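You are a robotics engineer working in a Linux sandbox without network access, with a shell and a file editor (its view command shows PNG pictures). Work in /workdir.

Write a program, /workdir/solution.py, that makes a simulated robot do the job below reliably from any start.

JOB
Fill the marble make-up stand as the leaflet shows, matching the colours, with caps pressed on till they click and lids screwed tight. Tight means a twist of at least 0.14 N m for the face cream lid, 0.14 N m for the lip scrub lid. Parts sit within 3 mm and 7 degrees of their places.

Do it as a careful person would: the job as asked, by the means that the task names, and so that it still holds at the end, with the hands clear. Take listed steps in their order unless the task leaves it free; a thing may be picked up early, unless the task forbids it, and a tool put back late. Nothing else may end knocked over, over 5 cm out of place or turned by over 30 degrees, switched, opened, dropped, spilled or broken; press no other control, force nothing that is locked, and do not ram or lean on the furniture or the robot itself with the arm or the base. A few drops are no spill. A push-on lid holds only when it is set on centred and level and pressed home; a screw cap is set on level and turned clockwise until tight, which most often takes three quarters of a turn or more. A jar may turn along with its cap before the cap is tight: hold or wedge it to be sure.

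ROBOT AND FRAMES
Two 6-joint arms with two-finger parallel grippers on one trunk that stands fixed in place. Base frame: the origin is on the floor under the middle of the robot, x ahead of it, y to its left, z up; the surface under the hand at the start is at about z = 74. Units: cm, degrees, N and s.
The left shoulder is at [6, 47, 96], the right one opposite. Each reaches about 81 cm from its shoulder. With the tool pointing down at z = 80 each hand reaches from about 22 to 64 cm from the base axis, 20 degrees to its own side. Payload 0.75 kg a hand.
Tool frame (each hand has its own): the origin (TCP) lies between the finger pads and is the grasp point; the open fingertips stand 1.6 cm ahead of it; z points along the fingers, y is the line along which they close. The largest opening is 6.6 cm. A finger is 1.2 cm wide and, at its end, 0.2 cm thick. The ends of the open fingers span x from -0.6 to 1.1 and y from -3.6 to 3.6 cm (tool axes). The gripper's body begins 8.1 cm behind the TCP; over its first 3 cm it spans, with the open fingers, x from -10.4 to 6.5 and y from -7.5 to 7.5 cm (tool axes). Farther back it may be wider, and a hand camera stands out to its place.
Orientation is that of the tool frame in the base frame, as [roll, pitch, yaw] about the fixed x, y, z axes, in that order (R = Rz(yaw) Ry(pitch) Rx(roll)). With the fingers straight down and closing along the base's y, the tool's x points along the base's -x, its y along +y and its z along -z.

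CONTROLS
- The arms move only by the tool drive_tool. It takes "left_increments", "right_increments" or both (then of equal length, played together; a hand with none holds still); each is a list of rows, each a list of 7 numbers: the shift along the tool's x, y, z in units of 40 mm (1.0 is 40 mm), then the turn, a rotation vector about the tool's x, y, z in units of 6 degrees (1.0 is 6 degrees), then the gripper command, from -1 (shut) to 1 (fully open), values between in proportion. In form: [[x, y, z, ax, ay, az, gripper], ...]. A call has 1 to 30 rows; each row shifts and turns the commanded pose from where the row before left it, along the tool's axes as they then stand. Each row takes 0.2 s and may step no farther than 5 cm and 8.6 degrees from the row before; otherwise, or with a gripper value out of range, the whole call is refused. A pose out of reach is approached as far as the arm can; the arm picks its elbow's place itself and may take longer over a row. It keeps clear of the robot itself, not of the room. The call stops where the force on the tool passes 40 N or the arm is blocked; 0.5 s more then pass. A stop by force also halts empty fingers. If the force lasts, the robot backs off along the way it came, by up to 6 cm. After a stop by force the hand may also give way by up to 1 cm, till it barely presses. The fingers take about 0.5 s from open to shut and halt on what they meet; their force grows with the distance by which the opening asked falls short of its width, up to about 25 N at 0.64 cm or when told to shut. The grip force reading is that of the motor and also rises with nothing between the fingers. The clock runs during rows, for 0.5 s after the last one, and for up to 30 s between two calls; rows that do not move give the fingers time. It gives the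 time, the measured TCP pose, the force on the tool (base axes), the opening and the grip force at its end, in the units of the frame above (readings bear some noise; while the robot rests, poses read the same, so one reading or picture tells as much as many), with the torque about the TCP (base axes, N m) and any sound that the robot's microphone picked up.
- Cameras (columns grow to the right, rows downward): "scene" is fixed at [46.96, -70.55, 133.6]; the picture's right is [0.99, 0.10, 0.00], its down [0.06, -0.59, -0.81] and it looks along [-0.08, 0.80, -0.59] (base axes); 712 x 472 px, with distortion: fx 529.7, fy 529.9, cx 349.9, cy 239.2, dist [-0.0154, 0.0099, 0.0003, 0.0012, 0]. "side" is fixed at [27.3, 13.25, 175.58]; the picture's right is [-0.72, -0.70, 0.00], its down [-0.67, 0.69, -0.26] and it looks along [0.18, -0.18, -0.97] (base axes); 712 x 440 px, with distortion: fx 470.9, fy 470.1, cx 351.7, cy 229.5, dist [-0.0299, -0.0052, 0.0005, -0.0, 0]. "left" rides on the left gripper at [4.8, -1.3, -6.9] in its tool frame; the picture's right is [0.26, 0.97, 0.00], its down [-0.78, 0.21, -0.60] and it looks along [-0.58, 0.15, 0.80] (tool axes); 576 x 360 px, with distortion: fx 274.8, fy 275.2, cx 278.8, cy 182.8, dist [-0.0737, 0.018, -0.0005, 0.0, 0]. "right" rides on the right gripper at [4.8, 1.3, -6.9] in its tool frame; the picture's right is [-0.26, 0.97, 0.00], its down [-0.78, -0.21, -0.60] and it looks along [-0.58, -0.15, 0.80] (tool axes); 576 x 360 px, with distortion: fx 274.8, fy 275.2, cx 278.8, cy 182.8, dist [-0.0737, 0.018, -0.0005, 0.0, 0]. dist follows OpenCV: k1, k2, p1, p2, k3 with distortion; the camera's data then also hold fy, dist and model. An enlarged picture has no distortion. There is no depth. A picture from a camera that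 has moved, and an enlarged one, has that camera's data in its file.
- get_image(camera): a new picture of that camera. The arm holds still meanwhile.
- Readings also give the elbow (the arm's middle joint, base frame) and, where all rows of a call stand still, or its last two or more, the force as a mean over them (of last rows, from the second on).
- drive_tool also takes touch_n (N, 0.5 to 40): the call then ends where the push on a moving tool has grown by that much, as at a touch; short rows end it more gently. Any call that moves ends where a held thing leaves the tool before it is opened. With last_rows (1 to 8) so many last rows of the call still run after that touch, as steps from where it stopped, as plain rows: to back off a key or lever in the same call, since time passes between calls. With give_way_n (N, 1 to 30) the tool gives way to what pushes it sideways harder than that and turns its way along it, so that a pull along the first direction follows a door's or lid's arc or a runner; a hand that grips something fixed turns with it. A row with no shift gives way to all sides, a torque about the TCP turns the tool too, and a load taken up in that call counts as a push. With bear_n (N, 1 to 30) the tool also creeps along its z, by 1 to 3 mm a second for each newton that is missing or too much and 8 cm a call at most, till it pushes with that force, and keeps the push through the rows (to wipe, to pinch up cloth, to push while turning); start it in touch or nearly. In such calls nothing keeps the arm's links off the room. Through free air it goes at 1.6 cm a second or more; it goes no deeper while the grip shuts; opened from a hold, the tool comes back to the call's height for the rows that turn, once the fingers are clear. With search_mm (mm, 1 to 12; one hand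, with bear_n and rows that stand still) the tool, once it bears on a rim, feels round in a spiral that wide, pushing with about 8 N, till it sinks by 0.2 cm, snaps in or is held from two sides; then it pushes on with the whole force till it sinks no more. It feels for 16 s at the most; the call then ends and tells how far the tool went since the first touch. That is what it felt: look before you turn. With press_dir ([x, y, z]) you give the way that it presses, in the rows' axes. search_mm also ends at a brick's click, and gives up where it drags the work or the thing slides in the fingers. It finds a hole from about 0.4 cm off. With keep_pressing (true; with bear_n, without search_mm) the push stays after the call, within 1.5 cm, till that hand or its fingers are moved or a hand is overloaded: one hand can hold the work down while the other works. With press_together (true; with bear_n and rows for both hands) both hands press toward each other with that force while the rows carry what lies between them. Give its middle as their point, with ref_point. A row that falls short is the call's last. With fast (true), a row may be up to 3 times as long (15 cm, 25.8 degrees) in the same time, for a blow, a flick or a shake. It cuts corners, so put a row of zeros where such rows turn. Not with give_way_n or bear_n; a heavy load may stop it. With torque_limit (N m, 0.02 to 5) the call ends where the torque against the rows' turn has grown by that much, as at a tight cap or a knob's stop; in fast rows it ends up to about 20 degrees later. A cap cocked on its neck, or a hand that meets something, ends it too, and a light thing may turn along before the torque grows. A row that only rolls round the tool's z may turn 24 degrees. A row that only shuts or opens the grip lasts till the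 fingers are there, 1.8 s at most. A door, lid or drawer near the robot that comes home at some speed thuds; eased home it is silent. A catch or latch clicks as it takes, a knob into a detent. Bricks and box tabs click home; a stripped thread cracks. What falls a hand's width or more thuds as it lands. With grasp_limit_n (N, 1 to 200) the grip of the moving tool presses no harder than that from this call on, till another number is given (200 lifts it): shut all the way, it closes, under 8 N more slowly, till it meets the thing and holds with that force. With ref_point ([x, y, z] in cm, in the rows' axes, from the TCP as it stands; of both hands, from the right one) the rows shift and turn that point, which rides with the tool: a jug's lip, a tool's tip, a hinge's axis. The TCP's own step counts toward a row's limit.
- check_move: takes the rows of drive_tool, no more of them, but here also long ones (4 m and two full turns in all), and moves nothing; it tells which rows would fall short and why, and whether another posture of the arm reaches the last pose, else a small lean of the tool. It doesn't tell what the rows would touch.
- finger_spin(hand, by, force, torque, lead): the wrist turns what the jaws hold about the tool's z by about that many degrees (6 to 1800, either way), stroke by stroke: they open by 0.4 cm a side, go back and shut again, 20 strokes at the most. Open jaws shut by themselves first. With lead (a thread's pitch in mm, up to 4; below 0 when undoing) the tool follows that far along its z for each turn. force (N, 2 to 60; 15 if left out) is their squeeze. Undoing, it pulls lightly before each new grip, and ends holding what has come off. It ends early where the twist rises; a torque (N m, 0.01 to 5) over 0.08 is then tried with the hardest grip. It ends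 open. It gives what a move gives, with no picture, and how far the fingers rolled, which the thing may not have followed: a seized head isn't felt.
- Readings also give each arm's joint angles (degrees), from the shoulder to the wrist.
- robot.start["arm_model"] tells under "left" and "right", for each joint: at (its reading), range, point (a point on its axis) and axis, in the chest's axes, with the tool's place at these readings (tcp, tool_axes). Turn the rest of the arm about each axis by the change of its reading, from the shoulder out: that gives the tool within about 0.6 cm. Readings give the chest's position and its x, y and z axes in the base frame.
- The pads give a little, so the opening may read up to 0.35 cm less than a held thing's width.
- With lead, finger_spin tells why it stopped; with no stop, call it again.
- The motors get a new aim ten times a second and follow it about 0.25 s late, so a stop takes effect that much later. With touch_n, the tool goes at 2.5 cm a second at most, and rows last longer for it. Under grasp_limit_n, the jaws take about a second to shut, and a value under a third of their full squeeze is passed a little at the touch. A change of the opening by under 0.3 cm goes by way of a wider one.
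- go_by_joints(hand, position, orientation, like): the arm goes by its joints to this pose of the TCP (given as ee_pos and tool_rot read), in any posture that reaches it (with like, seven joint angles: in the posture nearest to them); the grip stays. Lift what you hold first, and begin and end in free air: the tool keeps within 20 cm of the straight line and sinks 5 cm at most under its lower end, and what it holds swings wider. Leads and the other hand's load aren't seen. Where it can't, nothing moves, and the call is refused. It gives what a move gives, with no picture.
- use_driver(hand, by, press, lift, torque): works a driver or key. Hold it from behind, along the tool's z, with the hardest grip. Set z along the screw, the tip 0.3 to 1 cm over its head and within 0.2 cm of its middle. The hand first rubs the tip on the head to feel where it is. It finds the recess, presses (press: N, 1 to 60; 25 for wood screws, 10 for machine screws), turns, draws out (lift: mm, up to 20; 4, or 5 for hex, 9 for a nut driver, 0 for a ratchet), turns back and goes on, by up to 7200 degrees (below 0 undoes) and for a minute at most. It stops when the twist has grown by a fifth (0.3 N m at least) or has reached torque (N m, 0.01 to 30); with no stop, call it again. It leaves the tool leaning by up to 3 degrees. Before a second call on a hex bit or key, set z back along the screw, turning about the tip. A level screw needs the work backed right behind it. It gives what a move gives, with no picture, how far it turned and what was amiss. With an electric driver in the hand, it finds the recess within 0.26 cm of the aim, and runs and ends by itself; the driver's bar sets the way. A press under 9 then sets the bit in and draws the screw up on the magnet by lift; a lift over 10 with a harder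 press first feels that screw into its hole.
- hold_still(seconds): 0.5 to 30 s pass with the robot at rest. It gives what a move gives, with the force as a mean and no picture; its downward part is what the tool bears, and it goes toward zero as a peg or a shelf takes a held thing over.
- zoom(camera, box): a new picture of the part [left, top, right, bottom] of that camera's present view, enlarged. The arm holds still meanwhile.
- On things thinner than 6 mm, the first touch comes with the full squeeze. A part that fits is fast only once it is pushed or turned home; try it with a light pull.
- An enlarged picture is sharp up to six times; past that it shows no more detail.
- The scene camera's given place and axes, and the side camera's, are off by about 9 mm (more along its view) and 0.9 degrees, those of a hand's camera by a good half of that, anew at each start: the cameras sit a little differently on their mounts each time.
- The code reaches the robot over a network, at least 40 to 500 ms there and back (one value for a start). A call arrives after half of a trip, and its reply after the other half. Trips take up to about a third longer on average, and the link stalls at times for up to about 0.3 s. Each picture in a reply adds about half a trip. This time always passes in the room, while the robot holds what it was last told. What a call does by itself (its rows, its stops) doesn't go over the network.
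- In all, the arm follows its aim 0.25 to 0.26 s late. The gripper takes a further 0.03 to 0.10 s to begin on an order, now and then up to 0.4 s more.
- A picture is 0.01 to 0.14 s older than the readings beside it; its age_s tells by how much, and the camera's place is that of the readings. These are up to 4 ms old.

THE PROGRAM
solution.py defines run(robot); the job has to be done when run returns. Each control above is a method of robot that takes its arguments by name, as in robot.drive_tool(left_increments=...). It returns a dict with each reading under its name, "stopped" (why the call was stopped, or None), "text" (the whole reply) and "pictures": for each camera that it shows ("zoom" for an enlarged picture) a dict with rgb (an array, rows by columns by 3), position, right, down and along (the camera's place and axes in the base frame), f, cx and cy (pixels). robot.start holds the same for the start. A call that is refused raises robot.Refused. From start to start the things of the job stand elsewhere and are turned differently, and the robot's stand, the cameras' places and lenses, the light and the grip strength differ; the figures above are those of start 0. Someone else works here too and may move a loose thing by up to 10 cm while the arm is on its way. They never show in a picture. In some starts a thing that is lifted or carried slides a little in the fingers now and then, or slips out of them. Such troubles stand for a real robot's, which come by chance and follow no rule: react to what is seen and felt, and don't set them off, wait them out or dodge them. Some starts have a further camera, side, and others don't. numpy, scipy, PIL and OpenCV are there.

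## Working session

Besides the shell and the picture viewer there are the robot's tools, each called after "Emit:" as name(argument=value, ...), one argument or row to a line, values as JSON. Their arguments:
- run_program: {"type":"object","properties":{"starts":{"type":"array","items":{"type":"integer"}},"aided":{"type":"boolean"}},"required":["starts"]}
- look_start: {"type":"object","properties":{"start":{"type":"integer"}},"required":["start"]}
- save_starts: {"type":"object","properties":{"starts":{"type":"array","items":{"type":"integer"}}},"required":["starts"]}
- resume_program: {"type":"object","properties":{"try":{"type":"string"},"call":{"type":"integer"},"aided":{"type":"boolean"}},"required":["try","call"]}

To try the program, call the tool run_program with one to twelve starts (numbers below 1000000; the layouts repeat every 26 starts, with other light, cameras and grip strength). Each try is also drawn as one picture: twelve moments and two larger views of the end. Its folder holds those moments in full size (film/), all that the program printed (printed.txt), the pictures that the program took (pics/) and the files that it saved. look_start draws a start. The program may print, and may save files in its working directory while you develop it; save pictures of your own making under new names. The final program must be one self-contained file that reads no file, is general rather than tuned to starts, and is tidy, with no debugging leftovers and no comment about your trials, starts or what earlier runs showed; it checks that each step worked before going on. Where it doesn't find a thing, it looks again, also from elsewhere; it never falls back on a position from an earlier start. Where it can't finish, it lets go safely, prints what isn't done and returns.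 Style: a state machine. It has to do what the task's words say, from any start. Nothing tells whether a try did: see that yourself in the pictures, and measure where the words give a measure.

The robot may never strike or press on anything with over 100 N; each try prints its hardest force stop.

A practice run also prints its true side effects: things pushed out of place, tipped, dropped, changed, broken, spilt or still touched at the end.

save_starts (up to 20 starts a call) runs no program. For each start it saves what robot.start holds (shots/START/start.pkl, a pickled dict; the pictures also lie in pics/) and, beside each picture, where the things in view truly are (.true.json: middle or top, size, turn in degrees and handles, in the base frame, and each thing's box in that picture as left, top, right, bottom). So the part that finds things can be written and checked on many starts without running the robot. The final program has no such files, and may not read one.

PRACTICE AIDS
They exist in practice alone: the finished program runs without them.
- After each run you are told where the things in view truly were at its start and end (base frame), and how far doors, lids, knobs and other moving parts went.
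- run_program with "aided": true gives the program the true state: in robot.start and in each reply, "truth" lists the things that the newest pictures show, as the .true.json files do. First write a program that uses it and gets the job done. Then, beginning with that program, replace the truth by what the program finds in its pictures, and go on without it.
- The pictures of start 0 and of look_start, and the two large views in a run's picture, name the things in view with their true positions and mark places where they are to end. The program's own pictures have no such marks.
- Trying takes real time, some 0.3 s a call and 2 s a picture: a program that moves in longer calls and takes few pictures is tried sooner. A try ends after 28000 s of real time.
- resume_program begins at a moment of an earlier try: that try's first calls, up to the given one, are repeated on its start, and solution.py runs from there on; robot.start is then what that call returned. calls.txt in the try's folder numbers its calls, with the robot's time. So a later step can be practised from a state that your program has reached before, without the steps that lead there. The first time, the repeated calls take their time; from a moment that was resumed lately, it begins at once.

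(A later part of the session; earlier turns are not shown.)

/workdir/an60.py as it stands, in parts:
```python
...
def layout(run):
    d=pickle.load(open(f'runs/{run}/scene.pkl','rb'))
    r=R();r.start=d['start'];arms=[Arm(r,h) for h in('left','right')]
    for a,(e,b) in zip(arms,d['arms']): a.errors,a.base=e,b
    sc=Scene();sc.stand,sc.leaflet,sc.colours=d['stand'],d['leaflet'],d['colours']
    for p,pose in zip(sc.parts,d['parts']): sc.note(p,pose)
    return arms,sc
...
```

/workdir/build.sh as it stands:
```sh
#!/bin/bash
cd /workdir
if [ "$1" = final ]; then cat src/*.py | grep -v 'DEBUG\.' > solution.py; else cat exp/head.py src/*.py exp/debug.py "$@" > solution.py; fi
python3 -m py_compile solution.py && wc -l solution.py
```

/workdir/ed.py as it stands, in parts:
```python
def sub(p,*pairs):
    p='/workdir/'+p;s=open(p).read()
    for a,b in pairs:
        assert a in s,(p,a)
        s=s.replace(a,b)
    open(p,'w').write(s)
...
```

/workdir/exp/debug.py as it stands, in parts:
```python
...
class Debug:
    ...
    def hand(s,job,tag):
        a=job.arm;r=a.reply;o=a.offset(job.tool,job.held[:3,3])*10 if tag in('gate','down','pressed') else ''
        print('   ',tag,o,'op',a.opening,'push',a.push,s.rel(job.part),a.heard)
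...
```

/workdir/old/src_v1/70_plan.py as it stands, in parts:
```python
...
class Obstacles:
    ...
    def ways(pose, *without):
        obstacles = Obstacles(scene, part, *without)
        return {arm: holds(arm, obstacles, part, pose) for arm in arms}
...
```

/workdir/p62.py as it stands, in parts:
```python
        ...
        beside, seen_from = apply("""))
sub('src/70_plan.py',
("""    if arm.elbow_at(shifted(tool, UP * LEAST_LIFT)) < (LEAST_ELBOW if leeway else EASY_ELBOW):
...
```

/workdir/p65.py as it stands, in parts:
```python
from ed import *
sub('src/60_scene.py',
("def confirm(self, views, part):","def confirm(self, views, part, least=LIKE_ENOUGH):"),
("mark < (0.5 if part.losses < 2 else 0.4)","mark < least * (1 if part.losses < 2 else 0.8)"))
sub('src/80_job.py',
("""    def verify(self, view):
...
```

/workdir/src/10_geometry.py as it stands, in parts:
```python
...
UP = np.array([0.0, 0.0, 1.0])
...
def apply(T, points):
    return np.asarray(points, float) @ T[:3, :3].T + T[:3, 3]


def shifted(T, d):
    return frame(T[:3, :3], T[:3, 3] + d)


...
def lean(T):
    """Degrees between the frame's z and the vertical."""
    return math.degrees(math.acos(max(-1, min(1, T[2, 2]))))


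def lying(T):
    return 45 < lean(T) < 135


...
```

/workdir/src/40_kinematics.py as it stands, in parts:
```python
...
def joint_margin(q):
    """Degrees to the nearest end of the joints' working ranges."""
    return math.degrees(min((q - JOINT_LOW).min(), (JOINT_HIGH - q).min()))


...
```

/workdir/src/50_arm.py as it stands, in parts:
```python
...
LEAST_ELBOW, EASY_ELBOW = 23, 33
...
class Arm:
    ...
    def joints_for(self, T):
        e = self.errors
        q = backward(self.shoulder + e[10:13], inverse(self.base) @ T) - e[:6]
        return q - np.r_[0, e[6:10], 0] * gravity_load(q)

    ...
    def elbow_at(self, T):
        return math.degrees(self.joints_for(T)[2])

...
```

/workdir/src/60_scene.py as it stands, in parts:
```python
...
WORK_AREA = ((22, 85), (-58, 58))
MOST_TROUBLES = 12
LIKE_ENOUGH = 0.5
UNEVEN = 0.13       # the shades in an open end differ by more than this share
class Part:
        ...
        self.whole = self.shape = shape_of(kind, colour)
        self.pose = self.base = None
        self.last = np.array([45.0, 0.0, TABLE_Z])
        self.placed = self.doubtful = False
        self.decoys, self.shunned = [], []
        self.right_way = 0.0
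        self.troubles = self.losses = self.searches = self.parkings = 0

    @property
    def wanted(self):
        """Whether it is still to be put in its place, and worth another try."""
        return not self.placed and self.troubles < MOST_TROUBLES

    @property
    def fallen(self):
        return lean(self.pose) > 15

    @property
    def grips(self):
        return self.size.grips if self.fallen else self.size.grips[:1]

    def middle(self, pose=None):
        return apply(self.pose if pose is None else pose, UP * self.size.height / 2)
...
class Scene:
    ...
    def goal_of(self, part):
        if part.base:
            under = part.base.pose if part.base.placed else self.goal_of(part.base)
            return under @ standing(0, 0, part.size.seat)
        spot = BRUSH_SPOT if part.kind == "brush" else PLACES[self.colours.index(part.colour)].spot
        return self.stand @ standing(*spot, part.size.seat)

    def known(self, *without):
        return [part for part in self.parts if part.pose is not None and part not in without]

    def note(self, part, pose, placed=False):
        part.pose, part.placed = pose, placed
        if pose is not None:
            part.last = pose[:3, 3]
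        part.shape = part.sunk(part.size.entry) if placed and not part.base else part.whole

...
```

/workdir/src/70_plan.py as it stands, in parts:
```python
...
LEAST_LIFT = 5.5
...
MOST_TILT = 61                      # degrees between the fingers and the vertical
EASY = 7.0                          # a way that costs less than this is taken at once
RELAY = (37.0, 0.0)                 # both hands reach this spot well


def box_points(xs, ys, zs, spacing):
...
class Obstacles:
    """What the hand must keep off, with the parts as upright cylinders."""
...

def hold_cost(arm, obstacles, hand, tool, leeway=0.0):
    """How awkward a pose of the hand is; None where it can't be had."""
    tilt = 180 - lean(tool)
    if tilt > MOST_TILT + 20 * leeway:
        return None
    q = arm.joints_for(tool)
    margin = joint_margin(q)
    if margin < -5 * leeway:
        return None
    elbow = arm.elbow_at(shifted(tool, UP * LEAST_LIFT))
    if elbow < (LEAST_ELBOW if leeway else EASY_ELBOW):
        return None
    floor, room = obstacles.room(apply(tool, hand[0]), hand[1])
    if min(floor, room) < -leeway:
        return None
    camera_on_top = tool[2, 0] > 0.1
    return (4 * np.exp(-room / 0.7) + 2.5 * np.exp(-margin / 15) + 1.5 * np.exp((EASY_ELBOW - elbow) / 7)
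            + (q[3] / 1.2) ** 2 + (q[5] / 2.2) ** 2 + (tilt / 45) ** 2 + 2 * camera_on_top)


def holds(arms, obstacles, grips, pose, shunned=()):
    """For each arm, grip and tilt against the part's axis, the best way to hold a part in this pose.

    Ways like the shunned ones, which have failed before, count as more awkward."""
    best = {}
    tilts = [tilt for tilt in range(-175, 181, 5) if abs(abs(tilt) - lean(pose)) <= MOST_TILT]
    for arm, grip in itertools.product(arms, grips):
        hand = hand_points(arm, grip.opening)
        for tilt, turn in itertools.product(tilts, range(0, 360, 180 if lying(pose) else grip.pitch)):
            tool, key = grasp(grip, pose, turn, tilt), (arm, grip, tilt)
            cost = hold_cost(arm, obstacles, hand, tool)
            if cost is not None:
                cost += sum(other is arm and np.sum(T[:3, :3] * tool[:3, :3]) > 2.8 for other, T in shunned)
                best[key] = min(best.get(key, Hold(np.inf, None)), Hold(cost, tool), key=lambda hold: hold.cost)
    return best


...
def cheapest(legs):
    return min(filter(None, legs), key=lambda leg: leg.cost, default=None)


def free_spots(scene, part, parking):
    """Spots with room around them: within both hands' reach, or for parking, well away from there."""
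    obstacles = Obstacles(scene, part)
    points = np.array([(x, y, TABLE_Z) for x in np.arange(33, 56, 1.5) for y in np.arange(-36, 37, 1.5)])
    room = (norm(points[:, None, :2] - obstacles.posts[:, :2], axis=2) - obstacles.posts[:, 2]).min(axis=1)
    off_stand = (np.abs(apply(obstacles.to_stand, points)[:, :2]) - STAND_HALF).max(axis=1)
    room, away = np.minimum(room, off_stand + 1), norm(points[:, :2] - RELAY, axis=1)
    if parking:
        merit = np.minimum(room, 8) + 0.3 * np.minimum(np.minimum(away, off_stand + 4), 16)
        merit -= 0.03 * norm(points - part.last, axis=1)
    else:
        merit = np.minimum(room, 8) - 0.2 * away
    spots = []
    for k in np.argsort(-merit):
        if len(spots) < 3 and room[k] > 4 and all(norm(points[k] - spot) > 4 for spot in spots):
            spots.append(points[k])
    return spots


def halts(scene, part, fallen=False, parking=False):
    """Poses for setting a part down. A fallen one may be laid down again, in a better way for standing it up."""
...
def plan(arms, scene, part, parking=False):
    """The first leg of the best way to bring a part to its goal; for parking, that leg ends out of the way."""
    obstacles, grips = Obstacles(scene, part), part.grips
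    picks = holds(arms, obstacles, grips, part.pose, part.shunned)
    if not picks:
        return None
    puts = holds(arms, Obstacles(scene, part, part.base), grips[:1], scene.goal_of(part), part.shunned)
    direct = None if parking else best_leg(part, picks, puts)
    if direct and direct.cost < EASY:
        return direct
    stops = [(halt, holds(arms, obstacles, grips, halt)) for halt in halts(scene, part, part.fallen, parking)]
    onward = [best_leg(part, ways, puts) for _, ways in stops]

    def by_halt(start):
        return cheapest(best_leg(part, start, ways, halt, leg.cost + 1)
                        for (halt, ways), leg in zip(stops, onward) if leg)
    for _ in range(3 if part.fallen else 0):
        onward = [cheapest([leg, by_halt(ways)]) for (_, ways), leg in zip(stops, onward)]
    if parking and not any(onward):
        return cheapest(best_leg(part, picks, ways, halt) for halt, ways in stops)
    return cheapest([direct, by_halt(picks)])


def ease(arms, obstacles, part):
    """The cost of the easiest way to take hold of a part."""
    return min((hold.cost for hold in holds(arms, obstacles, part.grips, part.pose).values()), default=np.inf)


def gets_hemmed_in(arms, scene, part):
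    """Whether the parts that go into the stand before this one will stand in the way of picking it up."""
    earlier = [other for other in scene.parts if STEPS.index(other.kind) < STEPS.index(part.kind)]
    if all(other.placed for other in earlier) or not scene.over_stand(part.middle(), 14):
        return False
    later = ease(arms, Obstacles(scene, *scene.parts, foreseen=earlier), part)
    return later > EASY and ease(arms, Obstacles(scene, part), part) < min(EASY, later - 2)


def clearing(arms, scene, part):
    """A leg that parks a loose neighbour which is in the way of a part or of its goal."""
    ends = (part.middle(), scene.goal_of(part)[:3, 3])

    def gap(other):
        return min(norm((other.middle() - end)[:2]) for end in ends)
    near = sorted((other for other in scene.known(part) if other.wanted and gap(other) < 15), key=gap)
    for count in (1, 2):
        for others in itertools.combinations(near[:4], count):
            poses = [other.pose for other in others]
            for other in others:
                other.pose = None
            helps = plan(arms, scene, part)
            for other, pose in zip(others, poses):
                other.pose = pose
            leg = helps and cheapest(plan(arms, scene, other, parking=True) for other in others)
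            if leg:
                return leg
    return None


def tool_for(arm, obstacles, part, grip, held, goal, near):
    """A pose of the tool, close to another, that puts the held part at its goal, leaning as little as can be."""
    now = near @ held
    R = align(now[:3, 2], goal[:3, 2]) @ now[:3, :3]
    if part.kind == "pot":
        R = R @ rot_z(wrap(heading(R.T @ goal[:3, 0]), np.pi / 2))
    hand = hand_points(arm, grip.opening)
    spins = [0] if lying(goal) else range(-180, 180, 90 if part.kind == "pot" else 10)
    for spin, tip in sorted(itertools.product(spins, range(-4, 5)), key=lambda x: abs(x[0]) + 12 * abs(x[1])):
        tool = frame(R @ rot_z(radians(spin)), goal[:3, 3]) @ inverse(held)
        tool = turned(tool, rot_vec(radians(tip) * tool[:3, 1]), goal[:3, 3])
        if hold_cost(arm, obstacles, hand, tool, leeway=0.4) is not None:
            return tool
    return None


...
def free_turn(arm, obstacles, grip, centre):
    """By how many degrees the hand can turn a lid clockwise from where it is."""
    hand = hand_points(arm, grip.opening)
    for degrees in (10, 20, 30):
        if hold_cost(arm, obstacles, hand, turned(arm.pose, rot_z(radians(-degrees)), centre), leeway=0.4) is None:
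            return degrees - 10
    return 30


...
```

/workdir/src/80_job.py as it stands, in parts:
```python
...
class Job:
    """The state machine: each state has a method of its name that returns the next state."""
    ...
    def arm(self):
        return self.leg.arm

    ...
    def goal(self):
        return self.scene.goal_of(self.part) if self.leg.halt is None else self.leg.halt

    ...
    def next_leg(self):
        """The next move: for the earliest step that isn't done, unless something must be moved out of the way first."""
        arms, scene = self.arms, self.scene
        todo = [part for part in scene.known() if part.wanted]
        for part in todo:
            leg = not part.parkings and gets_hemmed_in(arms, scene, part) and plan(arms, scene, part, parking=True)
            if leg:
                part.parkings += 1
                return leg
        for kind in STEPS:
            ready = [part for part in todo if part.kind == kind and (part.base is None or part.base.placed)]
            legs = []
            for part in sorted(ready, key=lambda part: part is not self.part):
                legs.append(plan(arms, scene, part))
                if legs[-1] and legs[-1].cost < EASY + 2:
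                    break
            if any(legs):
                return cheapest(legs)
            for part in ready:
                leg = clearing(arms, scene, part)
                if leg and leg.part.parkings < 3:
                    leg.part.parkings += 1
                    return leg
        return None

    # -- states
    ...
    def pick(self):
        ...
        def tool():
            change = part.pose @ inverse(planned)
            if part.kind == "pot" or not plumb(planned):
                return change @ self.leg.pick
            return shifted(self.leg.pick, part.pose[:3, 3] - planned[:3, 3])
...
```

```bash
cd /workdir && cat ed.py && python3 - <<'EOF'
from ed import *
sub('src/70_plan.py',
('''EASY = 7.0                          # a way that costs less than this is taken at once
''','''EASY = 7.0                          # a way that costs less than this is taken at once
STRETCH = 40.0                      # a way that costs more than this eats into the safety margins
MOST_PARKINGS = 4
'''),
('''def hold_cost(arm, obstacles, hand, tool, leeway=0.0):
    """How awkward a pose of the hand is; None where it can't be had."""
    tilt = 180 - lean(tool)
    if tilt > MOST_TILT + 20 * leeway:
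        return None
    q = arm.joints_for(tool)
    margin = joint_margin(q)
    if margin < -5 * leeway:
        return None
    elbow = arm.elbow_at(shifted(tool, UP * LEAST_LIFT))
    if elbow < (LEAST_ELBOW if leeway else EASY_ELBOW):
        return None
    floor, room = obstacles.room(apply(tool, hand[0]), hand[1])
    if min(floor, room) < -leeway:
        return None
    camera_on_top = tool[2, 0] > 0.1
    return (4 * np.exp(-room / 0.7) + 2.5 * np.exp(-margin / 15) + 1.5 * np.exp((EASY_ELBOW - elbow) / 7)
            + (q[3] / 1.2) ** 2 + (q[5] / 2.2) ** 2 + (tilt / 45) ** 2 + 2 * camera_on_top)


def holds(arms, obstacles, grips, pose, shunned=()):
''','''def hold_cost(arm, obstacles, hand, tool, leeway=0):
    """How awkward a pose of the hand is; None where it takes more of the safety margins than the share leeway."""
    q = arm.joints_for(tool)
    tilt, margin = 180 - lean(tool), joint_margin(q)
    taken = max((tilt - MOST_TILT) / 9.5, -margin / 2.6)
    if taken > leeway:
        return None
    elbow = arm.elbow_at(shifted(tool, UP * LEAST_LIFT))
    floor, room = obstacles.room(apply(tool, hand[0]), hand[1])
    taken = max(taken, (EASY_ELBOW - elbow) / (EASY_ELBOW - LEAST_ELBOW), -min(floor, room) / 0.4)
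    if taken > leeway:
        return None
    camera_on_top = tool[2, 0] > 0.1
    return (4 * np.exp(-room / 0.7) + 2.5 * np.exp(-margin / 15) + 1.5 * np.exp((EASY_ELBOW - elbow) / 7)
            + (q[3] / 1.2) ** 2 + (q[5] / 2.2) ** 2 + (tilt / 45) ** 2 + 2 * camera_on_top
            + (taken > 0) * (STRETCH + 8 * taken))


def holds(arms, obstacles, grips, pose, shunned=(), leeway=0):
'''),
('''<= MOST_TILT]
    for arm, grip''','''<= MOST_TILT + 9 * leeway]
    for arm, grip'''),
('''            cost = hold_cost(arm, obstacles, hand, tool)
            if cost is not None:''','''            cost = hold_cost(arm, obstacles, hand, tool, leeway)
            if cost is not None:'''),
('''    picks = holds(arms, obstacles, grips, part.pose, part.shunned)
''','''    picks = holds(arms, obstacles, grips, part.pose, part.shunned, leeway=1)
'''),
('''    return min((hold.cost for hold in holds(arms, obstacles, part.grips, part.pose).values()), default=np.inf)
''','''    ways = holds(arms, obstacles, part.grips, part.pose, leeway=1)
    return min((hold.cost for hold in ways.values()), default=np.inf)
'''),
('''    later = ease(arms, Obstacles(scene, *scene.parts, foreseen=earlier), part)
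    return later > EASY and ease(arms, Obstacles(scene, part), part) < min(EASY, later - 2)


def clearing(arms, scene, part):
    """A leg that parks a loose neighbour which is in the way of a part or of its goal."""
''','''    loose = [other for other in scene.parts if not other.placed]
    now, later = (ease(arms, Obstacles(scene, *loose, foreseen=more), part) for more in ((), earlier))
    return later > now + 2.5


def clearing(arms, scene, part, parking=False):
    """A leg that parks a loose neighbour without which a part would be far easier to move."""
'''),
('''    near = sorted((other for other in scene.known(part) if other.wanted and gap(other) < 15), key=gap)
    for count in (1, 2):
        for others in itertools.combinations(near[:4], count):
            poses = [other.pose for other in others]
            for other in others:
                other.pose = None
            helps = plan(arms, scene, part)
            for other, pose in zip(others, poses):
''','''    near = sorted((other for other in scene.known(part) if other.movable and gap(other) < 15), key=gap)
    hard = cost_of(plan(arms, scene, part, parking))
    for count in (1, 2) if hard > STRETCH else ():
        for others in itertools.combinations(near[:4], count):
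            poses = [other.pose for other in others]
            for other in others:
                other.pose = None
            helps = cost_of(plan(arms, scene, part, parking)) < hard - STRETCH / 2
            for other, pose in zip(others, poses):
'''),
('''def free_spots(''','''def cost_of(leg):
    return leg.cost if leg else np.inf


def free_spots('''),
('''hand, tool, leeway=0.4) is not None''','''hand, tool, leeway=1) is not None'''),
('''centre), leeway=0.4) is None''','''centre), leeway=1) is None'''),
)
sub('src/60_scene.py',
('''    @property
    def fallen(self):''','''    @property
    def movable(self):
        """Whether it may be parked out of the way once more."""
        return self.wanted and self.parkings < MOST_PARKINGS

    @property
    def fallen(self):'''),
('MOST_TROUBLES = 12\n','MOST_TROUBLES, MOST_PARKINGS = 12, 4\n'))
sub('src/70_plan.py',('MOST_PARKINGS = 4\n',''))
sub('src/80_job.py',
('''        for part in todo:
            leg = not part.parkings and gets_hemmed_in(arms, scene, part) and plan(arms, scene, part, parking=True)
            if leg:
                part.parkings += 1
                return leg
''','''        for part in (part for part in todo if part.movable and gets_hemmed_in(arms, scene, part)):
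            leg = clearing(arms, scene, part, parking=True) or plan(arms, scene, part, parking=True)
            if leg:
                leg.part.parkings += 1
                return leg
'''),
('''                if legs[-1] and legs[-1].cost < EASY + 2:
                    break
            if any(legs):
                return cheapest(legs)
            for part in ready:
                leg = clearing(arms, scene, part)
                if leg and leg.part.parkings < 3:
                    leg.part.parkings += 1
                    return leg
        return None
''','''                if cost_of(legs[-1]) < EASY + 2:
                    break
            for part in ready if cost_of(cheapest(legs)) > STRETCH else ():
                leg = clearing(arms, scene, part)
                if leg:
                    leg.part.parkings += 1
                    return leg
            if any(legs):
                return cheapest(legs)
        return None
'''))
EOF
cat >> an60.py <<'EOF'
def sim(arms,sc,tag):
    t0=time.time();out=[]
    job=Job.__new__(Job);job.arms,job.scene,job.part=arms,sc,None
    for n in range(60):
        leg=job.next_leg()
        if leg is None: break
        p=job.part=leg.part;tl=np.degrees(np.arctan2(-(leg.pick[2,0]),-leg.pick[2,2]))
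        out.append(p.colour[:3]+p.kind[:3]+f':{leg.arm.side[0]}{tl:.0f}'+f'({leg.cost:.0f})'+('' if leg.halt is None else f'>{leg.halt[0,3]:.0f},{leg.halt[1,3]:.0f}'+'L'*int(lying(leg.halt))))
        sc.note(p,sc.goal_of(p) if leg.halt is None else leg.halt,leg.halt is None)
    print(tag,' '.join(out),'UNDONE',[p.name for p in sc.parts if not p.placed],round(time.time()-t0),flush=True)
EOF
cat > an62.py <<'EOF'
from an60 import *
import an40
for k in sys.argv[1:]: sim(*(an40.layout(int(k)) if int(k)<13 else layout(f'024_start{int(k)+26}')),k)
EOF
export OMP_NUM_THREADS=1; (python3 an62.py 14 15 > o1.txt &  python3 an62.py 22 13 > o2.txt; wait); cat o1.txt o2.txt
```

```text
def sub(p,*pairs):
    p='/workdir/'+p;s=open(p).read()
    for a,b in pairs:
        assert a in s,(p,a)
        s=s.replace(a,b)
    open(p,'w').write(s)
def cut(p,a,b,new):
    p='/workdir/'+p;s=open(p).read();i=s.index(a);j=s.index(b,i) if b else len(s)
    open(p,'w').write(s[:i]+new+s[j:])
14 brobru:r60(62)>45,-26 redlip:l20(2) oralip:l20(4) pinlip:l25(6) purlip:l10(9)>34,8 purlip:r40(7) brolip:l5(6)>34,8 brolip:r35(4) redcap:r15(5)>38,4 redcap:l15(2) oracap:l25(4) pincap:r10(8)>34,-3 pincap:l30(5) purcap:l40(8) brocap:r35(5) teapot:r25(6)>38,0 teapot:l15(2) yelpot:l20(7)>38,0 yelpot:r25(4) tealid:l20(2) yellid:r40(5) brobru:r40(5) UNDONE [] 123
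15 redlip:l10(2) oralip:l15(5) pinlip:l25(5) purlip:l30(5) brolip:l35(7) redcap:l40(8) oracap:r20(7)>34,-3 oracap:l20(4) pincap:r15(7)>34,-3 pincap:l25(4) purcap:l30(5) brocap:l30(6) teapot:r35(8)>34,3 teapot:l10(1) yelpot:l20(3) tealid:l15(1) yellid:r30(7)>38,0 yellid:l20(2) brobru:r60(11)>34,3 brobru:l10(1) UNDONE [] 99
22 yelpot:l30(13)>44,36 redlip:l10(1) oralip:l15(4) pinlip:l25(5) purlip:l30(7) brolip:l-0(6)>34,3 brolip:r35(5) redcap:l35(6) oracap:r15(7)>38,0 oracap:l20(3) pincap:r-0(6)>34,-3 pincap:l25(4) purcap:l40(8) brocap:r35(5) teapot:r25(6)>34,3 teapot:l10(2) yelpot:l35(7) tealid:l10(1) yellid:r25(3) brobru:r45(5) UNDONE [] 153
13 redlip:l15(2) oralip:l20(5) pinlip:l30(7) brolip:l10(8)>34,3 brolip:r40(5) purlip:l5(12)>34,3 purlip:r50(10) redcap:r15(4)>38,0 redcap:l20(2) oracap:l40(6) pincap:r10(8)>34,-3 pincap:l35(6) brocap:r40(6) purcap:r50(10) teapot:r20(5)>38,0 teapot:l15(2) yelpot:l20(7)>38,0 yelpot:r25(4) tealid:l15(1) yellid:r35(5) brobru:r50(8) UNDONE [] 144
```

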